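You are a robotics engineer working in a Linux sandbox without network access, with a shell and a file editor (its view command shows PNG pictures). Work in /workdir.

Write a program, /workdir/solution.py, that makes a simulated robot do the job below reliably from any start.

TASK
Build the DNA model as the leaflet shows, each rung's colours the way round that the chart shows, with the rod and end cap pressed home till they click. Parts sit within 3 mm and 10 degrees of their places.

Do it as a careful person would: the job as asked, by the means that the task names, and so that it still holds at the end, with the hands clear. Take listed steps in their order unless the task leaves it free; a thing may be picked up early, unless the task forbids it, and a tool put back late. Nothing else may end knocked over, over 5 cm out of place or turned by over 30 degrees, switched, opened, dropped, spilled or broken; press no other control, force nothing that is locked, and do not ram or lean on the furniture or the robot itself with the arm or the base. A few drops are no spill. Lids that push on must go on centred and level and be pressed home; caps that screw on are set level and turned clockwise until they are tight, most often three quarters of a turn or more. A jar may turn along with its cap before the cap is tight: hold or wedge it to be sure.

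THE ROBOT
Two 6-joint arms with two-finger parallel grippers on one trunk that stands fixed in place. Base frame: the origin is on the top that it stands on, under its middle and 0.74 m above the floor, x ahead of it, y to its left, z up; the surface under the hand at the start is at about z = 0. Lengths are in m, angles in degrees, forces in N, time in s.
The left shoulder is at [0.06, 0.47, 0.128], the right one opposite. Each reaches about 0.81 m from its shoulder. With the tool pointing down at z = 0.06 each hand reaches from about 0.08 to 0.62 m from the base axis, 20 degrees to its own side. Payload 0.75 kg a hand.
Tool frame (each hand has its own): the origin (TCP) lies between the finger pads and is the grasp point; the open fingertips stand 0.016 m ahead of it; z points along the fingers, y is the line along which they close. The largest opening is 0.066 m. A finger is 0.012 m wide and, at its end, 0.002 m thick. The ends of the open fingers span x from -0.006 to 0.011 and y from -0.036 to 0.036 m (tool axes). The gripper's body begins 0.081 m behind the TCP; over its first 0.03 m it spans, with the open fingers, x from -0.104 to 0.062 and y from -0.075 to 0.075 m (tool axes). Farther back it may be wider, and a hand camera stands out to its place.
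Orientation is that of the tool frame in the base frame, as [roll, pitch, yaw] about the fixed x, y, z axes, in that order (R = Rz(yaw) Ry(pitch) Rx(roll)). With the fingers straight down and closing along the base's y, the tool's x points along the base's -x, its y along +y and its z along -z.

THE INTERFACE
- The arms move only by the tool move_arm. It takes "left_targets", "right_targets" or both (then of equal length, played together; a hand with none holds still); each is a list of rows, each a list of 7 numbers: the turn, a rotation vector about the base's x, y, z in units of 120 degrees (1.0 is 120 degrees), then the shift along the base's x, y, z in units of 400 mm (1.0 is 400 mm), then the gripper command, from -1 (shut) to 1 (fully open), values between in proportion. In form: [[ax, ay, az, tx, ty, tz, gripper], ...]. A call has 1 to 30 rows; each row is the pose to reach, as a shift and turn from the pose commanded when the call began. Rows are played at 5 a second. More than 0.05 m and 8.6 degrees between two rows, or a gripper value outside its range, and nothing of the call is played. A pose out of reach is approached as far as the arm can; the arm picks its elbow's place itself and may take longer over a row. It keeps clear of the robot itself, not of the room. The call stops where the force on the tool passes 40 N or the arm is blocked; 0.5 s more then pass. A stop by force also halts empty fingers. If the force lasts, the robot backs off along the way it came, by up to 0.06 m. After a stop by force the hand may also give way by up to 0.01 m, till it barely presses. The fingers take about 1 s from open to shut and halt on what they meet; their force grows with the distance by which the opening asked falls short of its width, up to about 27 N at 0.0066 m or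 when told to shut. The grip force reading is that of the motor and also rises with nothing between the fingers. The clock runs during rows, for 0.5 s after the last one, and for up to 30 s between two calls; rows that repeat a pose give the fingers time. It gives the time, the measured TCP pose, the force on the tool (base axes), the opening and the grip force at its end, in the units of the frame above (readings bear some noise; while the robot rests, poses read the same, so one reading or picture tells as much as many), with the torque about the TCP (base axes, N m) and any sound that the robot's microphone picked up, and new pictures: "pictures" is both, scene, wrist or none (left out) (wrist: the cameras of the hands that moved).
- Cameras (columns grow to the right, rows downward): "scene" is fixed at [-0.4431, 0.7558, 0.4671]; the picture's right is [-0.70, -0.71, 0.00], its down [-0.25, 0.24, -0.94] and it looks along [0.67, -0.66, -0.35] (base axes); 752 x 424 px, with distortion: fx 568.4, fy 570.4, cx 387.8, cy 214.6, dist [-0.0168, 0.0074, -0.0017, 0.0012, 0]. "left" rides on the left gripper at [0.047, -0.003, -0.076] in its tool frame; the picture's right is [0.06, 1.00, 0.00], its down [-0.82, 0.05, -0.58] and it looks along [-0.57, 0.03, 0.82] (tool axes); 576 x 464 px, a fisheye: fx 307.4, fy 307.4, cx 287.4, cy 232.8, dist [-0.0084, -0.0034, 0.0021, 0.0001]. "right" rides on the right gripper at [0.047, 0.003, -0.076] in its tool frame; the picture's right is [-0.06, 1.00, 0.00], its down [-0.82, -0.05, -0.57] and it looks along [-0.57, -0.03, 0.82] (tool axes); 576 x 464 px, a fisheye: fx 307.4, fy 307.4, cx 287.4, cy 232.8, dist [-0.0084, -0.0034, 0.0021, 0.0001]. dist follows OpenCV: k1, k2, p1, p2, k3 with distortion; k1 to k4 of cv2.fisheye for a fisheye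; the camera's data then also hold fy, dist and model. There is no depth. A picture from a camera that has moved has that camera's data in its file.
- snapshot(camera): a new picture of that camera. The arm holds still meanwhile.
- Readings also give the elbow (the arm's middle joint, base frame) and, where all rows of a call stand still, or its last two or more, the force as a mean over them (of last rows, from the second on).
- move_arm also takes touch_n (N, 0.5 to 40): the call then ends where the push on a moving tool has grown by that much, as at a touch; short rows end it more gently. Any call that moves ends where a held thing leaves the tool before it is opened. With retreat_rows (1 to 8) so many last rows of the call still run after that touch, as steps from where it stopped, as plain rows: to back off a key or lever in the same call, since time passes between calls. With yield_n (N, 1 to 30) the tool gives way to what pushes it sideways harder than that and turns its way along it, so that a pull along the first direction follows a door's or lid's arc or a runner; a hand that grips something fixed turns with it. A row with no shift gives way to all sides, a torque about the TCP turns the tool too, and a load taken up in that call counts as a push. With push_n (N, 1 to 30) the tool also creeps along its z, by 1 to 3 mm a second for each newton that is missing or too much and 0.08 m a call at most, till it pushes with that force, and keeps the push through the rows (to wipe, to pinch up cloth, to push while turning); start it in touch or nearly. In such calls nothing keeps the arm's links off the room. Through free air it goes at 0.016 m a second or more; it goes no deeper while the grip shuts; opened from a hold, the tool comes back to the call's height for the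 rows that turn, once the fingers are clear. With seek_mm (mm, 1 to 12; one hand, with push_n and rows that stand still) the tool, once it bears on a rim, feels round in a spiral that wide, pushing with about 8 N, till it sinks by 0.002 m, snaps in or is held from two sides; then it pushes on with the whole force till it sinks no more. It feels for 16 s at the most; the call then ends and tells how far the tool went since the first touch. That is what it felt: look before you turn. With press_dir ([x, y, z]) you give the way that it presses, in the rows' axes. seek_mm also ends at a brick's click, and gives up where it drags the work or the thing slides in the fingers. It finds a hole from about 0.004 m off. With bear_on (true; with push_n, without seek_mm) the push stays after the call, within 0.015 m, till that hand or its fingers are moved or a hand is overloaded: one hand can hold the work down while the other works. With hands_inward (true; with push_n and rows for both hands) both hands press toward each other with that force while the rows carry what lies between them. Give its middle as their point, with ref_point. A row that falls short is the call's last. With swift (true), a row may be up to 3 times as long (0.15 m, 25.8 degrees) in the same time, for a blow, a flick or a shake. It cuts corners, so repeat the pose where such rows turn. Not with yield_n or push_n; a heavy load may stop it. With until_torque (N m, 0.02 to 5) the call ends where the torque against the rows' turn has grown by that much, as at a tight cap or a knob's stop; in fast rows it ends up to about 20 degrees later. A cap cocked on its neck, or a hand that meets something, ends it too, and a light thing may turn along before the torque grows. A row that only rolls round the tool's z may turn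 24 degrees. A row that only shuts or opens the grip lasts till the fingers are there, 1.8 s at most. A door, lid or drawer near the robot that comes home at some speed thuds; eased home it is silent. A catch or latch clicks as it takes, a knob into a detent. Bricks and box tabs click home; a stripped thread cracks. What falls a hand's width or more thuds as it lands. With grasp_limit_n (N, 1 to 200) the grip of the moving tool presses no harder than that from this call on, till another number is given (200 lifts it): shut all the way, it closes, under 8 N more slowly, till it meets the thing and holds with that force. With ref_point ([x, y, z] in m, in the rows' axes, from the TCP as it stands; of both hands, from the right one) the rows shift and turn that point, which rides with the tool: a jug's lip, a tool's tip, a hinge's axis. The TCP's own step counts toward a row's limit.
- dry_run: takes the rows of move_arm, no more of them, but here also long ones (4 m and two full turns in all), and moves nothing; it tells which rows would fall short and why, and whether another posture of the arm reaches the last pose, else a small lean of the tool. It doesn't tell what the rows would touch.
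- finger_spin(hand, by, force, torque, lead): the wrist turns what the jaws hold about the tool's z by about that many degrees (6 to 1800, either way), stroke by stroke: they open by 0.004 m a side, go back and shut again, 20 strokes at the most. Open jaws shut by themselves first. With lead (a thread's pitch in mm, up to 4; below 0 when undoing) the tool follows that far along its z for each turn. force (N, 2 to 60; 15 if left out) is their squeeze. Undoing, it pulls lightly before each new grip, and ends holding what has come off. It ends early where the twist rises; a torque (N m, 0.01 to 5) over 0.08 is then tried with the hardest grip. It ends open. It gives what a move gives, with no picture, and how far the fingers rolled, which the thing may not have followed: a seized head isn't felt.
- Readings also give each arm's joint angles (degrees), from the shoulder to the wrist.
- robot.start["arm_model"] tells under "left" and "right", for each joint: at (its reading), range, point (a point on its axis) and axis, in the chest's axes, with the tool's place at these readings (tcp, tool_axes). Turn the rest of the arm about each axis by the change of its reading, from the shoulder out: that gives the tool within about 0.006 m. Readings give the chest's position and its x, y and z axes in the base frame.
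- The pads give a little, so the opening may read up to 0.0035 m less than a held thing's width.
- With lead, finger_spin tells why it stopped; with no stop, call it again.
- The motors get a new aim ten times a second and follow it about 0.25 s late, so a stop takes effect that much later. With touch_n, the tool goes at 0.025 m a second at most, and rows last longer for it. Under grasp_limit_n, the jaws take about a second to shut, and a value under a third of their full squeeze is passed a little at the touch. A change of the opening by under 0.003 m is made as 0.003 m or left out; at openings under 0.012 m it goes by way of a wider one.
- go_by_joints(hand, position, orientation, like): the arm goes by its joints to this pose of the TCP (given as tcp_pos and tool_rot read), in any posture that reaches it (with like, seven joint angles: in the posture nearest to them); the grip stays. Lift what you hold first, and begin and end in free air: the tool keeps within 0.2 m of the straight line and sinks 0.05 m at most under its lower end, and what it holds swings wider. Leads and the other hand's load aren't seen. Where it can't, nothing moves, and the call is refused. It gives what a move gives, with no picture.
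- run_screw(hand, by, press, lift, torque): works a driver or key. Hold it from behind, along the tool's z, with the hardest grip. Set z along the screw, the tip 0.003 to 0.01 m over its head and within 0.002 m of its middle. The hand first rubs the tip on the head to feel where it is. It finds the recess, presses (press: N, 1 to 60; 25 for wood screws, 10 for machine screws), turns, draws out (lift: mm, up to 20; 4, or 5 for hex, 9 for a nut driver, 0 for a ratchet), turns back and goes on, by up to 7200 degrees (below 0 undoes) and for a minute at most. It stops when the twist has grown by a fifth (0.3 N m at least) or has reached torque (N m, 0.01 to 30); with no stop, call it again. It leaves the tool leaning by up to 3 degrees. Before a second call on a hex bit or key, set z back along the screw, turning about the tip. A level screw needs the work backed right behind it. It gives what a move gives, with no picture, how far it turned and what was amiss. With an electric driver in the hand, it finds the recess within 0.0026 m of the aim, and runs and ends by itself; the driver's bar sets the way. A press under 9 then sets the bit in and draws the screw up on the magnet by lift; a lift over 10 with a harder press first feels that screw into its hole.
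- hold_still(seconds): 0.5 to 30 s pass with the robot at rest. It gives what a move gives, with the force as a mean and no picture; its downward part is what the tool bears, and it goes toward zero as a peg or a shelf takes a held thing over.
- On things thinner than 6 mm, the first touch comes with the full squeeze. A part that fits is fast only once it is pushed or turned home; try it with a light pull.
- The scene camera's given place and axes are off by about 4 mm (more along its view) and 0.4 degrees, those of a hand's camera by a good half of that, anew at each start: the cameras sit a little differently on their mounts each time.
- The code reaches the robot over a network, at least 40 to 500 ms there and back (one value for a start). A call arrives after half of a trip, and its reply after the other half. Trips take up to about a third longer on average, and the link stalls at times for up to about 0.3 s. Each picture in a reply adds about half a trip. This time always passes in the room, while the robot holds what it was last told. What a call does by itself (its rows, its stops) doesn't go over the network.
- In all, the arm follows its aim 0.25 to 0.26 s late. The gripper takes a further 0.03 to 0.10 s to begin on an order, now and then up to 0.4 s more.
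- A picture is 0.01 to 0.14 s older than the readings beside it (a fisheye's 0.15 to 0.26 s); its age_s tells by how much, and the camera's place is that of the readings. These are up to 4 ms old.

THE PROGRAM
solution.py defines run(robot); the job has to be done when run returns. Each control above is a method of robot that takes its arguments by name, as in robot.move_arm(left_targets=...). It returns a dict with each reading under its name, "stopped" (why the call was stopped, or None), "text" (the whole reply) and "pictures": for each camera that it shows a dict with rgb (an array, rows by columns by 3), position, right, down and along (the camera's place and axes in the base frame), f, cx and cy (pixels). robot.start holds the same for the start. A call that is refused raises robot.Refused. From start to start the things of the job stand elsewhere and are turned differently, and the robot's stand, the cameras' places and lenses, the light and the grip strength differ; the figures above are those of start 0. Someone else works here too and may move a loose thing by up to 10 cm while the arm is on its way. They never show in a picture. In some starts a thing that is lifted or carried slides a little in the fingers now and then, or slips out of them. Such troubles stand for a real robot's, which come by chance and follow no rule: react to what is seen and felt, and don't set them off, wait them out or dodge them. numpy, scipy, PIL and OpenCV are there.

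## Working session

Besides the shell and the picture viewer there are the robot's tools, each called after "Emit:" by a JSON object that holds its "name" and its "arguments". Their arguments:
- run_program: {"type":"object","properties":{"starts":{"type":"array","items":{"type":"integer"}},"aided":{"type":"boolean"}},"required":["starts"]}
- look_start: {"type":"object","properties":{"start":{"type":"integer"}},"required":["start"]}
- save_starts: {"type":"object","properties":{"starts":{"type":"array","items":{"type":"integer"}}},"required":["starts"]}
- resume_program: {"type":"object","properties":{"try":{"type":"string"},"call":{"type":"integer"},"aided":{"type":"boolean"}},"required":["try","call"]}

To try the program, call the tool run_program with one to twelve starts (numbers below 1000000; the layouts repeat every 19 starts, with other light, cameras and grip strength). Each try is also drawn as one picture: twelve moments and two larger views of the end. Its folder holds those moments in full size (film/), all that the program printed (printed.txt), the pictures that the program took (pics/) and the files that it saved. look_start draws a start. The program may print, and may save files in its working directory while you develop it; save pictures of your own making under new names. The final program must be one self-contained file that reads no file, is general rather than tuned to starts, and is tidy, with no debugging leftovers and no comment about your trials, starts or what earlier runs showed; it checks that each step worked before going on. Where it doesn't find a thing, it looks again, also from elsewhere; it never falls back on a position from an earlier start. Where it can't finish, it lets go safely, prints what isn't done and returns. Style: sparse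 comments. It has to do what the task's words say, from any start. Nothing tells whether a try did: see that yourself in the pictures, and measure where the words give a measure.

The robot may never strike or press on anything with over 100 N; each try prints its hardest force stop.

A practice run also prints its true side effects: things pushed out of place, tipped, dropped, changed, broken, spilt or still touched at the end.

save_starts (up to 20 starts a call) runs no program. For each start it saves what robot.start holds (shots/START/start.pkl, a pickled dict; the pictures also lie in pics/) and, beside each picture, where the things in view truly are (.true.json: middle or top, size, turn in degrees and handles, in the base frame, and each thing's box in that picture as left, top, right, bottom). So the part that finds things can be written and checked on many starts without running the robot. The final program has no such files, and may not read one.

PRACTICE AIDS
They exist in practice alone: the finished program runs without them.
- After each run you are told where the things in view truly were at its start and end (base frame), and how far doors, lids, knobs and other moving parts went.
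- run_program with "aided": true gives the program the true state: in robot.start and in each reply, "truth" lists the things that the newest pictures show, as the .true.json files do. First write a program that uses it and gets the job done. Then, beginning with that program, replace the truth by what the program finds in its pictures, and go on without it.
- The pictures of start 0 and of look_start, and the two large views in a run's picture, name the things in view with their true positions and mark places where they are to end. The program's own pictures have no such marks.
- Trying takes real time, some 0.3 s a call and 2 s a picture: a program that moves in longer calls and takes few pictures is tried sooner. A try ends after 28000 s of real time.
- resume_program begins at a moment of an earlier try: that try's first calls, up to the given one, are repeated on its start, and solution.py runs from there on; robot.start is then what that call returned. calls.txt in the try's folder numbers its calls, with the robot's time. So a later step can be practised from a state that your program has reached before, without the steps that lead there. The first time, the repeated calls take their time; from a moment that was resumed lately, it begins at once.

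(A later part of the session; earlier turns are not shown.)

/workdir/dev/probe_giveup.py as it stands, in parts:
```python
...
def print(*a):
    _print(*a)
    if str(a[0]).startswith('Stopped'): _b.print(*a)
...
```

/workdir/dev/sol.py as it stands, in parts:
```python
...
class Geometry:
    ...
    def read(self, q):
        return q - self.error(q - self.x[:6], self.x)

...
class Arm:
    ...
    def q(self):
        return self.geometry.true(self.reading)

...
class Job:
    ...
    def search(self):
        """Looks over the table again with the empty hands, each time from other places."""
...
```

```bash
cd /workdir; sed -n '/STEP 1/,/SEARCH/p' runs/050_start85/log.txt | cut -c1-200 | head -70; sort -k4 -n -t' ' /tmp/reach.txt | wc -l; python - <<'EOF'
import re
L=[l for l in open('/tmp/reach.txt') if l.startswith('[')]
v=[(int(re.search(r'\] \d+ (-?\d+)',l).group(1)),l.strip()) for l in L]
for m,l in sorted(v)[:12]: print(l)
EOF
```

```text
STEP 1 rod after call 75 t 142
  plan rod ends 15 merit 20
  move rod right (0, 44, (0, 0, 42)) [ 0.332 -0.411  0.008] [ 0.279 -0.06   0.012] True
   77 fit holder share 0.47 82 [-0.9 -0.2 -0.1  0.  -0.   0.2]
   glide right 44 [-1.1  0.3  0.1] 0.24 [0.7 0.9 1.9] [-0.14  0.38  0.33 -0.13 -0.06  0.2 ]
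   glide right 6 [0.6 0.9 0.2] 0.19 [0.3 1.6 2.1] [-0.21  0.44  0.27 -0.13 -0.05  0.2 ]
   glide right 5 [0.2 0.1 0.6] 0.29 [-0.5  0.8  1.4] [-0.27  0.33  0.24 -0.05 -0.1   0.01]
   glide right 4 [1.5 0.1 0.9] 0.35 [ 0.8 -0.4  1.7] [-0.27  0.35  0.25 -0.07 -0.1  -0.2 ]
   opening 0.0087 [-1.7  1.3  1.  -0.1  0.1 -0.2]
   glide right 45 [0.6 0.2 0.9] 0.13 [-0.5 -0.3 -3.3] [-0.02 -0.4  -0.33  0.13  0.1  -0.2 ]
   85 fit foot share 0.67 112 [ 0.6 -0.3  2.6  0.1 -0.  -0.1]
   85 fit rod share 0.85 41 [-0.2  0.2  0.   0.4 -0.1 -0. ]
   HOLD rod True [-1.5 -0.1  1.3 -0.3 -0.  -0.3]
   glide right 50 [ 0.7 -1.4  0.2] 0.32 [-1.6 -3.3 -1.5] [-0.27  0.6  -0.23  0.01 -0.07 -0.19]
   glide right 11 [ 0.1 -0.6 -1.4] 0.39 [-0.6  0.8  1.4] [-0.21  0.66  0.31 -0.13  0.03  0.2 ]
   glide right 10 [-1.3  0.3  0.8] 0.42 [-0.2  0.7  1.5] [-0.13  0.59  0.3   0.07 -0.1  -0.09]
   glide right 8 [-1.   0.4  0.4] 0.19 [0.6 0.4 1.5] [ 0.27  0.63  0.33 -0.06 -0.1   0.2 ]
   glide right 5 [-1. -0.  0.] 0.24 [0.2 0.5 1.5] [ 0.27  0.6   0.33 -0.13 -0.1   0.2 ]
   glide right 4 [-0.5  0.2  0.7] 0.14 [1.3 0.7 1.3] [ 0.27  0.61  0.33 -0.09 -0.1   0.19]
   glide right 9 [ 0.  -1.6 -3. ] 0.28 [-1.3 -1.8  5.9] [ 0.26  0.9   0.63 -0.39 -0.12  0.74]
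   SINK rod [-0.   1.6  3. ]
   glide right 7 [-0.3 -2.6 -6.9] 0.76 [-1.6 -1.4  9.5] [ 0.16  0.67  0.33 -0.09 -0.1   0.2 ]
   glide right 17 [ -5.5  -4.2 -15.7] 2.16 [-0.9 -2.6 19.5] [ 0.07  2.    0.92  1.14 -0.4   0.13]
   SINK rod [ 5.5  4.2 15.7]
   press 3 [ 0.2 -0.1 -0.1] [-0.1 -0.1  0.1] [-0.9 -1.2 11.9] lead [-0.01  0.95  0.55  0.58 -0.26  0.01] tq [-0.   1.4  0.9  0.3 -0.1  0. ] False
   press 6 [ 0.3 -0.1 -0.1] [-0.  -0.1  0. ] [-0.8 -2.9 16.1] lead [ 0.    1.27  0.75  1.09 -0.47 -0.03] tq [-0.   2.7  1.8  0.6 -0.3  0. ] False
   press 9 [ 1.4 -0.5 -0.6] [ 0.3  0.1 -0.2] [ 2.4  1.8 16.9] lead [ 0.23  1.58  0.87  1.63 -0.41 -0.45] tq [-0.   4.1  2.8  0.9 -0.4  0. ] False
   press 12 [ 1.5 -0.2 -0.9] [0.1 0.  0.1] [ 1.1  0.  20.1] lead [ 0.42  1.96  1.07  2.05 -0.38 -0.23] tq [-0.   5.4  3.7  1.3 -0.6  0. ] False
   press 15 [ 1.5 -0.4 -1.7] [ 0.1  0.1 -0.1] [ 2.  -1.7 21.8] lead [ 0.6   2.24  1.32  2.32 -0.42 -0.26] tq [-0.   6.8  4.6  1.6 -0.7  0. ] False
   press 18 [ 0.8 -1.  -6.3] [-0.2  0.5 -0.2] [ 2.9  0.4 20.5] lead [ 0.79  2.18  1.52  2.34 -0.33 -0.23] tq [-0.   8.1  5.5  1.9 -0.9  0. ] False
   press 21 [ -3.9  -3.2 -18.8] [-0.5  1.2 -0.5] [ 1.4 -1.  20.8] lead [ 0.54  2.05  1.28  1.7  -0.34 -0.48] tq [-0.   9.5  6.4  2.2 -1.1  0. ] False
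   glide right 60 [1.4 0.9 5.9] 0.9 [ 0.3  3.4 -2.4] [ 0.27 -0.63  0.25 -0.13  0.1  -0.2 ]
   106 fit foot share 0.63 159 [-1.9  0.8  0.5  0.  -0.   0.4]
   106 fit rod share 0.06 0 [ 0.5  1.5  4.9 -1.6  0.8 -0. ]
   THERE rod 0.217 0.212
  TROUBLE rod it is not on the model
TRUE foot [0.281, -0.059] -178 | nam:z11,a180,t8,d47
locate foot 0.91
  ways [0.4, 0.7058823529411765, 0.8486394557823129]
locate holder 1.0
  ways [0.4, 0.6944444444444444, 0.6947040498442367]
  SEARCH [('cap', 0.19, 0.28), ('red', 0.17, -0.29), ('red', 0.2, 0.09), ('red', 0.31, -0.25), ('red', 0.31, 0.44), ('red', 0.34, 0.3), ('red', 0.39, 0.19), ('spacer', 0.13, 0.3), ('yellow', 0.19, 0.1
121
[ 0.21 -0.14] 232 10 [15, 15, 15, 15, 15, 15, 15, 15, 15, 15, 15, 15, 15, 10, 15, 15]
[ 0.44 -0.06] 106 11 [15, 15, 15, 15, 11, 15, 15, 15, 15, 11, 15, 15, 15, 15, 11, 15]
[ 0.4  -0.13] 297 12 [15, 15, 12, 15, 15, 15, 15, 15, 15, 15, 15, 15, 15, 15, 15, 15]
[ 0.42 -0.06] 212 12 [15, 15, 15, 15, 15, 15, 12, 15, 15, 15, 15, 12, 15, 15, 15, 15]
[ 0.31 -0.11] 343 13 [15, 15, 13, 15, 15, 15, 15, 15, 15, 15, 15, 15, 15, 15, 15, 15]
[ 0.13 -0.01] 331 15 [15, 15, 15, 15, 15, 15, 15, 15, 15, 15, 15, 15, 15, 15, 15, 15]
[ 0.13 -0.09] 152 15 [15, 15, 15, 15, 15, 15, 15, 15, 15, 15, 15, 15, 15, 15, 15, 15]
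[ 0.13 -0.13] 347 15 [15, 15, 15, 15, 15, 15, 15, 15, 15, 15, 15, 15, 15, 15, 15, 15]
[ 0.14 -0.03] 165 15 [15, 15, 15, 15, 15, 15, 15, 15, 15, 15, 15, 15, 15, 15, 15, 15]
[ 0.14 -0.06] 202 15 [15, 15, 15, 15, 15, 15, 15, 15, 15, 15, 15, 15, 15, 15, 15, 15]
[ 0.14 -0.1 ] 243 15 [15, 15, 15, 15, 15, 15, 15, 15, 15, 15, 15, 15, 15, 15, 15, 15]
[ 0.14 -0.11] 69 15 [15, 15, 15, 15, 15, 15, 15, 15, 15, 15, 15, 15, 15, 15, 15, 15]
```

```bash
cd /workdir; python - <<'EOF'
import glob,re,collections,cv2,numpy as np
for kind in('plate','rod'):
    first,second,stirs=[],[],collections.Counter()
    for f in sorted(glob.glob('runs/0[2-5]*/log.txt')):
        if f<'runs/027': continue
        t=open(f).read(); m=re.search(r'STEP \d+ %s .*?CHECK'%kind,t,re.S) or re.search(r'STEP \d+ %s .*?TROUBLE'%kind,t,re.S)
        if not m: continue
        z=[float(l.replace(']',' ').split()[-1]) for l in re.findall(r'SINK %s .*'%kind,m.group(0))]
        if len(z)<2: continue
        first.append(z[-2]); second.append(z[-1]); stirs[(len(z)-2,m.group(0).count('stir'))]+=1
    print(kind,'first',np.sort(first)[::-1][:14],np.median(first),'second',np.sort(second)[::-1][:14],np.median(second),len(first),dict(stirs))
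ims=[cv2.resize(cv2.imread(f),(720,580)) for f in('runs/050_start85/ov085_v.jpg','runs/050_start80/ov077_v.jpg')]
cv2.imwrite('pics/q.png',np.hstack(ims))
EOF
```

```text
plate first [2.6 2.2 1.9 1.8 1.6 1.4 1.1 1.1 1.  0.9 0.8 0.7 0.6 0.6] -0.3 second [5.4 3.9 3.7 3.7 3.7 3.6 3.6 3.6 3.5 3.4 3.4 3.4 3.3 3.2] 2.1 73 {(0, 2): 4, (0, 0): 42, (0, 1): 16, (1, 3): 2, (0, 3): 6, (1, 5): 1, (1, 4): 1, (0, 5): 1}
rod first [3.  2.9 2.6 2.6 2.6 2.4 2.2 2.1 1.8 1.6 1.4 1.3 1.3 1.2] 0.2 second [15.7 13.6 12.3 12.2 10.   7.7  7.6  6.9  5.7  5.6  5.   4.6  4.6  4.5] 3.2 72 {(0, 0): 49, (1, 3): 3, (0, 1): 10, (0, 3): 5, (1, 5): 1, (0, 2): 1, (1, 4): 1, (2, 6): 1, (1, 6): 1}
```

View /workdir/pics/q.png

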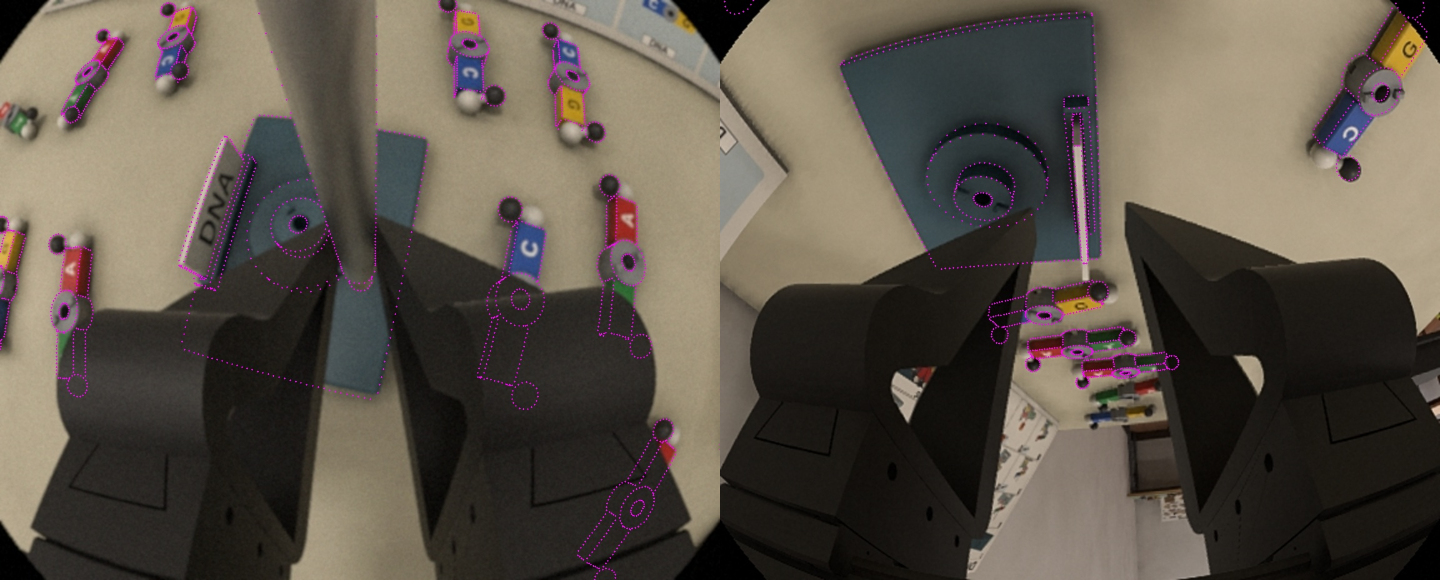

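```bash
cd /workdir && wc -l src/*.py && cat src/h_task.py
```

```text
  188 src/a_geom.py
  172 src/b_parts.py
  328 src/c_vision.py
  143 src/d_calib.py
  169 src/e_room.py
  168 src/f_arm.py
  294 src/g_plan.py
  456 src/h_task.py
 1918 total


# ---------------------------------------------------------------- the job

# Places of the left tool for looking round: x, y, z, heading, pitch, camera up. The right one's are mirrored.
PARK = (.3, .42, .32, 0, 90, False)
SURVEY = [(.4, .42, .32, 0, 90, False), (.4, .2, .31, 0, 90, False), (.26, .16, .31, 0, 95, False),
          (.24, .42, .32, 0, 95, False), (.17, .25, .31, -20, 100, False), (.27, .07, .29, -70, 70, False),
          (.3, .04, .29, -100, 50, True), (.3, .04, .16, -100, 50, True), (.27, .06, .16, -25, 55, True),
          (.27, .06, .29, -25, 50, True)]
HOMEWARD = (.27, .12, .3, 0, 90, False)

STEPS = ([(kind, ON_FOOT[kind]) for kind in ('plate', 'rod', 'spacer')]
         + [(kind, turn(a * DEG) @ shift(z=FIRST_RUNG + k * RISE)) for k, (kind, a) in enumerate(CHART)]
         + [('cap', ON_FOOT['cap'])])

# How far a part may shift (mm) and turn (degrees) in the fingers.
IN_HAND = dict(red=(4, 1, 4, 1, 8, 4), yellow=(4, 1, 4, 1, 8, 4), spacer=(4, 1, 4, .5, 1, 1), cap=(4, 1, 4, .5, 1, 1),
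               plate=(2, .2, 2, .2, 4, .2), rod=(2, 1, .5, 2, 8, 1))
ON_ROD = np.r_[1 * MM, 1 * MM, 4 * MM, 2 * DEG, 2 * DEG, 10 * DEG]
IN_SLOT = np.r_[2 * MM, 1 * MM, 4 * MM, 4 * DEG, 6 * DEG, 1 * DEG]
# How else a part may have come to sit on the model.
AMISS = dict.fromkeys(PAIRS, [turn(s * a * DEG) for a in (12, 24, 36, 54, 72, 90) for s in (1, -1)]) | dict(
    plate=[shift(z=4 * MM) @ pose(rx(a * DEG)) @ shift(z=-4 * MM) for a in (7, -7)])
GUESSES = [np.zeros(3)] * 2 + [CIRCLE[6 * k % 16] * (1.2 + .15 * k) * MM for k in range(14)]
FINGERTIP = np.array([-2.7, 0, 16]) * MM
HOVER, STIR = 26 * MM, (1.5, 2.5, 3.5)


def station(arm, x, y, z, heading, pitch, camera_up):
    s = SIDES[arm.side]
    return hand(heading * s * DEG, pitch * DEG, (x, y * s, z), camera_up)


def mouth(kind, seat):
    """How far above its seat a part first meets the model, and how far above that it is clear of it."""
    return dict(plate=21 * MM, rod=30 * MM).get(kind, ROD_TOP) - seat[2, 3], HOVER + 18 * MM * (kind == 'rod')


class Job:
    def __init__(self, robot):
        self.robot, self.arms, self.room = robot, [Arm(robot, side) for side in SIDES], Room()
        self.lean, self.searches, self.unpressed = np.zeros(3), 0, False
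        self.aim = self.seat = self.placed = None

    @property
    def foot(self):
        return self.room.model[0]

    def survey(self):
        """Looks over the table with both hands, calibrates them by what they see, and maps the things."""
        room, views = Room(), []
        for arm in self.arms:
            inward = .2 * (shoulder(arm.side) - arm.T[:3, 3])
            arm.glide(shift(*inward[:2], .32 - arm.T[2, 3]) @ arm.T, 30 * MM)
        for arm in self.arms:
            arm.swing(ik(arm.side, station(arm, *PARK)))
        for arm in self.arms:
            for place in SURVEY + [HOMEWARD, PARK]:
                arm.swing(ik(arm.side, station(arm, *place)))
                views += [arm.look()] if place in SURVEY else []
            find_mount(views[-len(SURVEY):][:5])
        room.things = calibrate_roughly(views)
        room.find_ground(views)
        for arm in self.arms:
            arm.wall = room.wall
        room.things = [t for t in room.things if room.table[cell(t.p)]]
        for kind in ('foot', 'holder'):
            room.locate(kind, views)
        calibrate_finely(views, room.things)
        for view in views:
            view.prepare()
            room.update(view)
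        self.room = room

    def search(self):
        """Looks over the table again with the empty hands, each time from other places."""
        room, views = self.room, []
        self.searches += 1
        aside = shift(*CIRCLE[5 * self.searches % 16] * .03 + (0, 0, .02))
        for arm in (arm for arm in self.arms if not arm.held):
            arm.width = OPEN
            for T in Space(room).usable(arm, [aside @ station(arm, *place) for place in SURVEY[:6]]):
                self.travel(arm, T)
                views.append(arm.look())
        room.locate('foot', views)
        if len(room.model) < 3:
            room.locate('holder', views)
        for view in views:
            room.update(view)
        print('  SEARCH', sorted((t.kind, *t.p[:2].round(2).tolist()) for t in room.of(*LOOSE))) #dbg

    def park(self, arm):
        place = station(arm, *PARK)
        if arm.held:
            places = [pose(rz(a) @ arm.T[:3, :3], place[:3, 3]) for a in np.arange(0, 360, 15) * DEG]
            places.sort(key=lambda T: span(ik(arm.side, T), arm.q))
            place = (Space(self.room, [arm.held]).usable(arm, places) + [place])[0]
        if norm((arm.T - place)[:3, 3]) > .03:
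            self.follow(arm, place)

    def travel(self, arm, goal):
        for other in self.arms:
            if other is not arm:
                self.park(other)
        self.follow(arm, goal)

    def follow(self, arm, goal):
        way = Space(self.room, [arm.held]).route(arm, goal)
        if span(arm.q, way[0]) > 1 * MM:
            arm.glide(fk(arm.side, way[0]), 25 * MM)
        for q in way[1:]:
            arm.swing(q)
        if span(way[-1], ik(arm.side, goal)) > 1 * MM:
            arm.glide(goal, 25 * MM)

    def examine(self, part):
        """Looks at a fallen part from several sides to find how it rests."""
        space, views = Space(self.room), []
        poses = [hand(heading * DEG, pitch * DEG, part.middle) @ shift(z=-back * MM)
                 for pitch, back in ((112, 75), (50, 75), (90, 140)) for heading in (0, 180, 90, 270)]
        arm = max(self.arms, key=lambda arm: len(space.usable(arm, poses)))
        arm.width = OPEN
        for T in space.usable(arm, poses)[:4]:
            with suppress(Trouble):
                self.travel(arm, T)
                views.append(arm.look())
                self.room.update(views[-1])
                show(views[-1], part, 0, 0, part.T) #dbg
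            if part not in self.room.things:
                return
        twins = [t for t in self.room.of(part.kind) if t is not part and norm(t.middle - part.middle) < 25 * MM]
        self.room.things, part.fallen = [t for t in self.room.things if t not in twins], False
        if not settle(views, part, self.room.things):
            self.room.things.remove(part)

    def inspect(self, arm, part, grip):
        """Looks at a part from close by. Tells whether it lies as the plan assumed."""
        room, assumed = self.room, part.T
        arm.width = OPEN
        self.travel(arm, part.T @ grip.T @ BACK)
        view = arm.look()
        room.update(view)
        if part not in room.things:
            return False
        if not room.confirm(view, part):
            raise Trouble('it is not where it was')
        if part.kind == 'spacer' and tilt(part.T) < 50 * DEG and not find_teeth(view, part, room.things):
            raise Trouble('its teeth do not show')
        far, turned = apart(assumed, part.T)
        return far < 15 * MM and turned < 8 * DEG and arm.reaches(part.T @ grip.T)

    @staticmethod
    def close_on(arm, part, grip):
        tool = part.T @ grip.T
        arm.width, arm.pinch = grip.gape, grip
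        for _ in range(3):
            free = arm.creep(tool, tool[:3, 2], (16, 9, 4, 0))
            if not free or apart(arm.T, tool)[0] < 2.5 * MM:
                break
        if free:
            arm.grip(0)
        print('   opening', arm.opening, (untwist(inv(grip.T) @ inv(part.T) @ arm.T) / np.r_[[MM] * 3, [DEG] * 3]).round(1)) #dbg
        if not grip.fits(arm.opening):
            arm.let_go()
            arm.glide(tool @ BACK)
            raise Trouble('the grip missed')
        x, _, z, _, pivot, _ = untwist(inv(arm.T) @ tool)
        part.T = arm.T @ twist((x, 0, z, 0, pivot, 0)) @ inv(grip.T)
        arm.take(part)

    def pick(self, arm, part, grip):
        self.close_on(arm, part, grip)
        if part in self.room.stored:
            self.room.stored.remove(part)
            arm.glide(raised(arm.T, 45 * MM), 5 * MM)

    def lay(self, arm, place):
        part, tool = arm.held, place @ inv(arm.hold)
        self.travel(arm, raised(tool, 30 * MM))
        arm.creep(tool, DOWN, (14, 6, 0))
        arm.let_go()
        part.T, part.laid = on_table(part.T @ shift(*MIDDLE)), place[:3, 2]
        part.fallen = tilt(place) > 1 * DEG or arm.pinch in TURNING.get(part.kind, ())
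        arm.glide(arm.T @ BACK)

    def tool_at(self, arm, seat, height):
        """The tool's pose with its part at some height over the seat, following the rod's lean."""
        return shift(*self.lean * (seat[2, 3] + height) / ROD_TOP) @ raised(self.foot.T @ seat, height) @ inv(arm.hold)

    def see_model(self, view):
        put(self.room.model, on_table(self.foot.T))
        return self.room.refit(view, self.room.model, STANDING, .3)

    def take_aim(self, arm, over):
        """Looks from behind and beside a pose over the model, and finds the foot or the rod's top. Gives the view."""
        room, back, aside = self.room, -unit(over[:3, 0] * (1, 1, 0)), over[:3, 1]
        if aside @ (self.foot.p - over[:3, 3]) < -.02:
            aside = -aside
        poses = [shift(*b * back + a * aside) @ over for b in (.04, .018) for a in (.028, -.028)]
        cargo = [arm.held] if arm.held else []
        for T in Space(room, cargo).usable(arm, poses)[:2]:
            self.travel(arm, T)
            view = arm.look()
            lean = find_top(view, self.foot.p + (0, 0, ROD_TOP), cargo) if len(room.model) > 2 else None
            self.lean = np.zeros(3) if lean is None else lean
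            if lean is not None or self.see_model(view):
                return view
        raise Trouble('the model is not where it was')

    def see_hold(self, arm, view):
        """Finds the part in the fingers. Tells whether it is still held well enough to be fitted."""
        part = arm.held
        frame = pose(part.T[:3, :3] @ rz(np.arctan2(*arm.pinch.T[1::-1, 1]) - np.pi / 2), move(arm.T, PINCH))
        spread = np.repeat((MM, DEG), 3) * IN_HAND[part.kind]
        seen = self.room.refit(view, [part], spread, reaches=(12, 8, 5, 3, 2), frame=frame)
        arm.take(part)
        slid = untwist(inv(arm.hold @ arm.pinch.T @ shift(*PINCH)) @ shift(*PINCH))
        print('   HOLD', part.kind, seen, (slid / np.r_[[MM] * 3, [DEG] * 3]).round(1)) #dbg
        return part.kind not in LOOSE or seen and norm(slid[:3]) < 5.5 * MM and abs(slid[4]) < 8 * DEG

    @staticmethod
    def sink(arm, target, slack, radii):
        """Lowers a part to a pose, stirring it in ever wider circles if it catches. Tells whether it got there."""
        arm.glide(target, 2.5 * MM, free=False)
        for radius in radii:
            if (arm.T - target)[2, 3] > slack:
                print('   stir', radius, ((arm.T - target)[:3, 3] / MM).round(1)) #dbg
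                arm.play([ik(arm.side, shift(*p) @ target) for p in CIRCLE * radius * MM], free=False)
        print('   SINK', arm.held.kind, ((arm.T - target)[:3, 3] / MM).round(1)) #dbg
        return (arm.T - target)[2, 3] < slack

    def enter(self, arm, seat):
        """Sets a part on its opening, and lifts it off again to try anew, till it sinks in."""
        kind = arm.held.kind
        (top, hover), depth = mouth(kind, seat), (9 if kind in LOOSE else 6) * MM
        for guess in GUESSES:
            firm = self.see_hold(arm, self.take_aim(arm, self.tool_at(arm, seat, top + hover)))
            if not firm or kind in LOOSE and not arm.reaches(*(self.tool_at(arm, seat, z) for z in (top, 0))):
                arm.pinch = copy(arm.pinch)
                return False
            rim = shift(*guess) @ self.tool_at(arm, seat, top)
            free = arm.creep(rim, DOWN, [left for left in (hover / MM - 3, 30, 21, 12, 7, 3.5) if left < hover / MM - 2])
            if free and self.sink(arm, raised(rim, -depth), depth / 2, () if kind in LOOSE else STIR) or arm.clicked:
                return True
            early = (arm.T - rim)[2, 3]
            if kind not in LOOSE and early > 3 * MM:
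                print('   EARLY', early) #dbg
                arm.hold = arm.hold @ shift(z=-early)
            arm.glide(raised(arm.T, hover + 5 * MM), 8 * MM)
        raise Trouble('it does not go in')

    def lower(self, arm, seat):
        """Brings a part down to its seat, and presses it home if it is one that clicks."""
        kind, height = arm.held.kind, (arm.held.T - self.foot.T @ seat)[2, 3]
        for left in np.linspace(height, 8 * MM, int(height / .07) + 2)[1:] if height > 14 * MM else ():
            if arm.glide(self.tool_at(arm, seat, left), 6 * MM)[2] < -12 * MM:
                return
        self.sink(arm, self.tool_at(arm, seat, -2 * MM), 4 * MM, STIR if kind == 'plate' else ())
        if kind in CLICKING and not arm.clicked:
            arm.press(PINCH, 24, (10 if kind == 'rod' else 3) * MM)

    def release(self, arm, seat):
        self.placed = arm, arm.held, seat
        with suppress(Trouble):
            self.lower(arm, seat)
        arm.let_go()
        arm.glide(arm.T @ BACK)

    def see_seat(self, view, part, due):
        """Finds a part that has been let go on the model. Tells whether it is there."""
        others, trials = [t for t in self.room.things if t is not part], []
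        for way in [UPRIGHT] + AMISS.get(part.kind, []):
            part.T = due @ way
            share = fit([view], [part], others, IN_SLOT if part.kind == 'plate' else ON_ROD)[0]
            trials.append((view.mismatch(others + [part], due[:3, 3], .06), part.T))
            show(view, part, share, 0, due) #dbg
            if share > .6 and part.kind in PAIRS:
                break
        mismatch, part.T = min(trials, key=lambda trial: trial[0])
        print('   THERE', part.kind, round(mismatch, 3), round(view.mismatch(others, due[:3, 3], .06), 3)) #dbg
        return mismatch < view.mismatch(others, due[:3, 3], .06)

    def change_grip(self, part, seat):
        """Chooses a grip with which a part on the model can be turned into its seat. Tells whether there is one."""
        space = Space(self.room, [part] + self.room.model[2:3])
        way = join(*(space.options(self.arms, part.kind, T, FITTING[part.kind], 10 * MM) for T in (part.T, self.foot.T @ seat)))
        if way:
            _, arm, arm.pinch, _, place = way
            self.placed = arm, part, pose(rz(yaw(inv(self.foot.T) @ place)), seat[:3, 3])
        print('   REGRIP', way and (way[0] / DEG, arm.side, arm.pinch.name)) #dbg
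        return way is not None

    def verify(self, arm, part, seat):
        """Accepts the part that was let go on the model if it is in its seat, and else takes it again."""
        room, stand = self.room, self.foot.T @ seat @ arm.pinch.T @ BACK
        if apart(arm.T, stand)[0] > .03:
            self.travel(arm, stand)
        view = arm.look()
        if not self.see_model(view):
            raise Trouble('the model is not where it was')
        due = self.foot.T @ seat
        if not self.see_seat(view, part, due) and not (part.kind in CLICKING and arm.clicked):
            self.placed = None
            room.things.remove(part)
            raise Trouble('it is not on the model')
        if part.kind == 'spacer':
            find_teeth(view, part, room.things)
        off = untwist(inv(due) @ part.T)
        print('   CHECK', part.kind, (off / np.r_[[MM] * 3, [DEG] * 3]).round(1), arm.clicked) #dbg
        down = abs(off[2]) < 2.4 * MM and np.abs(off[4:]).max() < 15 * DEG
        sits = part.kind in CLICKING or down and np.abs(off[4:]).max() < 8 * DEG
        exact = sits and (part.kind not in PAIRS or abs(off[5]) < 5 * DEG)
        reached = arm.reaches(part.T @ arm.pinch.T, part.T @ arm.pinch.T @ BACK)
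        if not exact and not reached and self.change_grip(part, seat):
            return
        if exact or sits and not reached:
            part.T, self.placed = due, None
            self.unpressed = part.kind in CLICKING and not arm.clicked
            room.model.append(part)
            return
        if not reached:
            raise Trouble('it sits askew and out of reach')
        arm.glide(part.T @ arm.pinch.T @ BACK)
        self.close_on(arm, part, arm.pinch)
        if part.kind != 'plate' and not down:
            with suppress(Trouble):
                arm.glide(raised(arm.T, 3 * MM))
                arm.glide(self.tool_at(arm, seat, 7 * MM))
        self.release(arm, seat)

    def push_home(self, part):
        """Presses on a part's top with the shut fingers till it clicks."""
        space, top = Space(self.room), move(part.T, (0, 0, part.shape[-1][1][2]))
        ways = [(arm, hand(heading * DEG, pitch * DEG, top) @ shift(*-FINGERTIP))
                for arm in self.arms for heading in range(0, 360, 15) for pitch in (85, 70, 55)]
        arm, T = max(ways, key=lambda way: space.ease(way[0], raised(way[1], 5 * MM), 0, HOVER) - way[1][2, 2] * 5 * DEG)
        arm.width, arm.clicked = 0, False
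        for _ in range(3):
            if part.kind == 'rod':
                self.take_aim(arm, raised(T, HOVER))
            else:
                self.travel(arm, raised(T, HOVER))
            arm.creep(shift(*self.lean) @ T, DOWN, (HOVER / MM - 3, 13, 8, 4, 1))
            arm.press(FINGERTIP, 33, 9 * MM)
            arm.glide(raised(arm.T, HOVER + 5 * MM), 8 * MM)
            if arm.clicked:
                self.unpressed = False
                return
        raise Trouble('it does not click')

    def advance(self, kind, seat):
        """Makes the next move towards a step."""
        if not self.room.things:
            self.survey()
        if not self.room.model:
            raise Trouble('the foot is not in sight')
        if self.unpressed:
            return self.push_home(self.room.model[-1])
        if self.placed:
            return self.verify(*self.placed)
        for part in self.room.of(*LOOSE):
            if part.fallen and part in self.room.things and not any(arm.held for arm in self.arms):
                self.examine(part)
        part, arm, grip, part.T, place, last = plan(self.room, self.arms, kind, self.foot.T @ seat, sum(mouth(kind, seat)))
        print('  move', kind, arm.side, grip.name, part.p.round(3), place[:3, 3].round(3), last) #dbg
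        if not arm.held:
            self.aim = arm, part.T @ grip.T
            if not self.inspect(arm, part, grip):
                return
            self.pick(arm, part, grip)
        self.aim = arm, place @ grip.T
        if not last:
            return self.lay(arm, place)
        self.seat, arm.clicked = pose(rz(yaw(inv(self.foot.T) @ place)), seat[:3, 3]), False
        if self.enter(arm, self.seat):
            self.release(arm, self.seat)

    def recover(self):
        """After a failed move: shuns its posture, feels what the hands still hold, and looks round."""
        if self.aim:
            arm, T = self.aim
            arm.shunned.append(ik(arm.side, T))
        self.aim, stored, reply = None, self.room.stored, self.robot.hold_still(seconds=1)
        for arm in self.arms:
            arm.note(reply)
            if arm.held and not arm.pinch.fits(arm.opening):
                print('  LOST', arm.held.kind, arm.held.p.round(3), arm.opening) #dbg
                part, arm.held = arm.held, None
                if self.seat is not None and norm(part.p[:2] - (self.foot.T @ self.seat)[:2, 3]) < 15 * MM:
                    self.placed, part.T = (arm, part, self.seat), self.foot.T @ self.seat
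                elif part.kind in IN_HOLDER and norm((part.T - stored[0].T @ IN_HOLDER[part.kind])[:2, 3]) < 30 * MM:
                    part.T = stored[0].T @ IN_HOLDER[part.kind]
                    stored.append(part)
                else:
                    self.room.things.remove(part)
        if self.room.things:
            self.search()
        for part in self.room.about():
            part.fallen |= part.askew

    def step(self, kind, seat):
        count, trouble, self.seat = max(len(self.room.model), 1), None, None
        for _ in range(24):
            try:
                if trouble:
                    self.recover()
                trouble = None
                self.advance(kind, seat)
            except FAILURES as error:
                trouble = error
                print('  TROUBLE', kind, error) #dbg
                note_trouble(kind, error) #dbg
            if len(self.room.model) > count and not self.unpressed:
                for arm in self.arms:
                    arm.shunned = []
                return
        raise trouble or Trouble('it does not stay in place')

    def withdraw(self):
        """Lays down what the hands still hold, and takes them clear."""
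        for arm in self.arms:
            with suppress(*FAILURES):
                if arm.held and not self.placed:
                    way = set_down(self.room, Space(self.room, [arm.held]), arm.held, in_hand(arm))
                    if way:
                        self.lay(arm, way[-1])
            with suppress(*FAILURES):
                if arm.held:
                    height = move(arm.held.T, points_of(arm.held.kind))[:, 2].min()
                    arm.creep(raised(arm.T, -height), DOWN, np.arange(height / MM, 0, -5))
            with suppress(*FAILURES):
                if arm.held:
                    arm.let_go()
                    arm.glide(arm.T @ BACK)
        for arm in self.arms:
            with suppress(*FAILURES):
                self.park(arm)

    def build(self):
        if not self.room.things: self.survey() #dbg
        for k, (kind, seat) in enumerate(STEPS):
            if k < len(self.room.model) - 1: continue #dbg
            checkpoint(self) #dbg
            try:
                self.step(kind, seat)
            except FAILURES as error:
                left = [f'{kind} rung' if kind in PAIRS else kind for kind, _ in STEPS[k:]]
                print(f'Stopped at the {left[0]}: {error}. Not fitted: {", ".join(left)}.')
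                break
        self.withdraw()
        checkpoint(self) #dbg


def run(robot):
    Job(robot).build()
```

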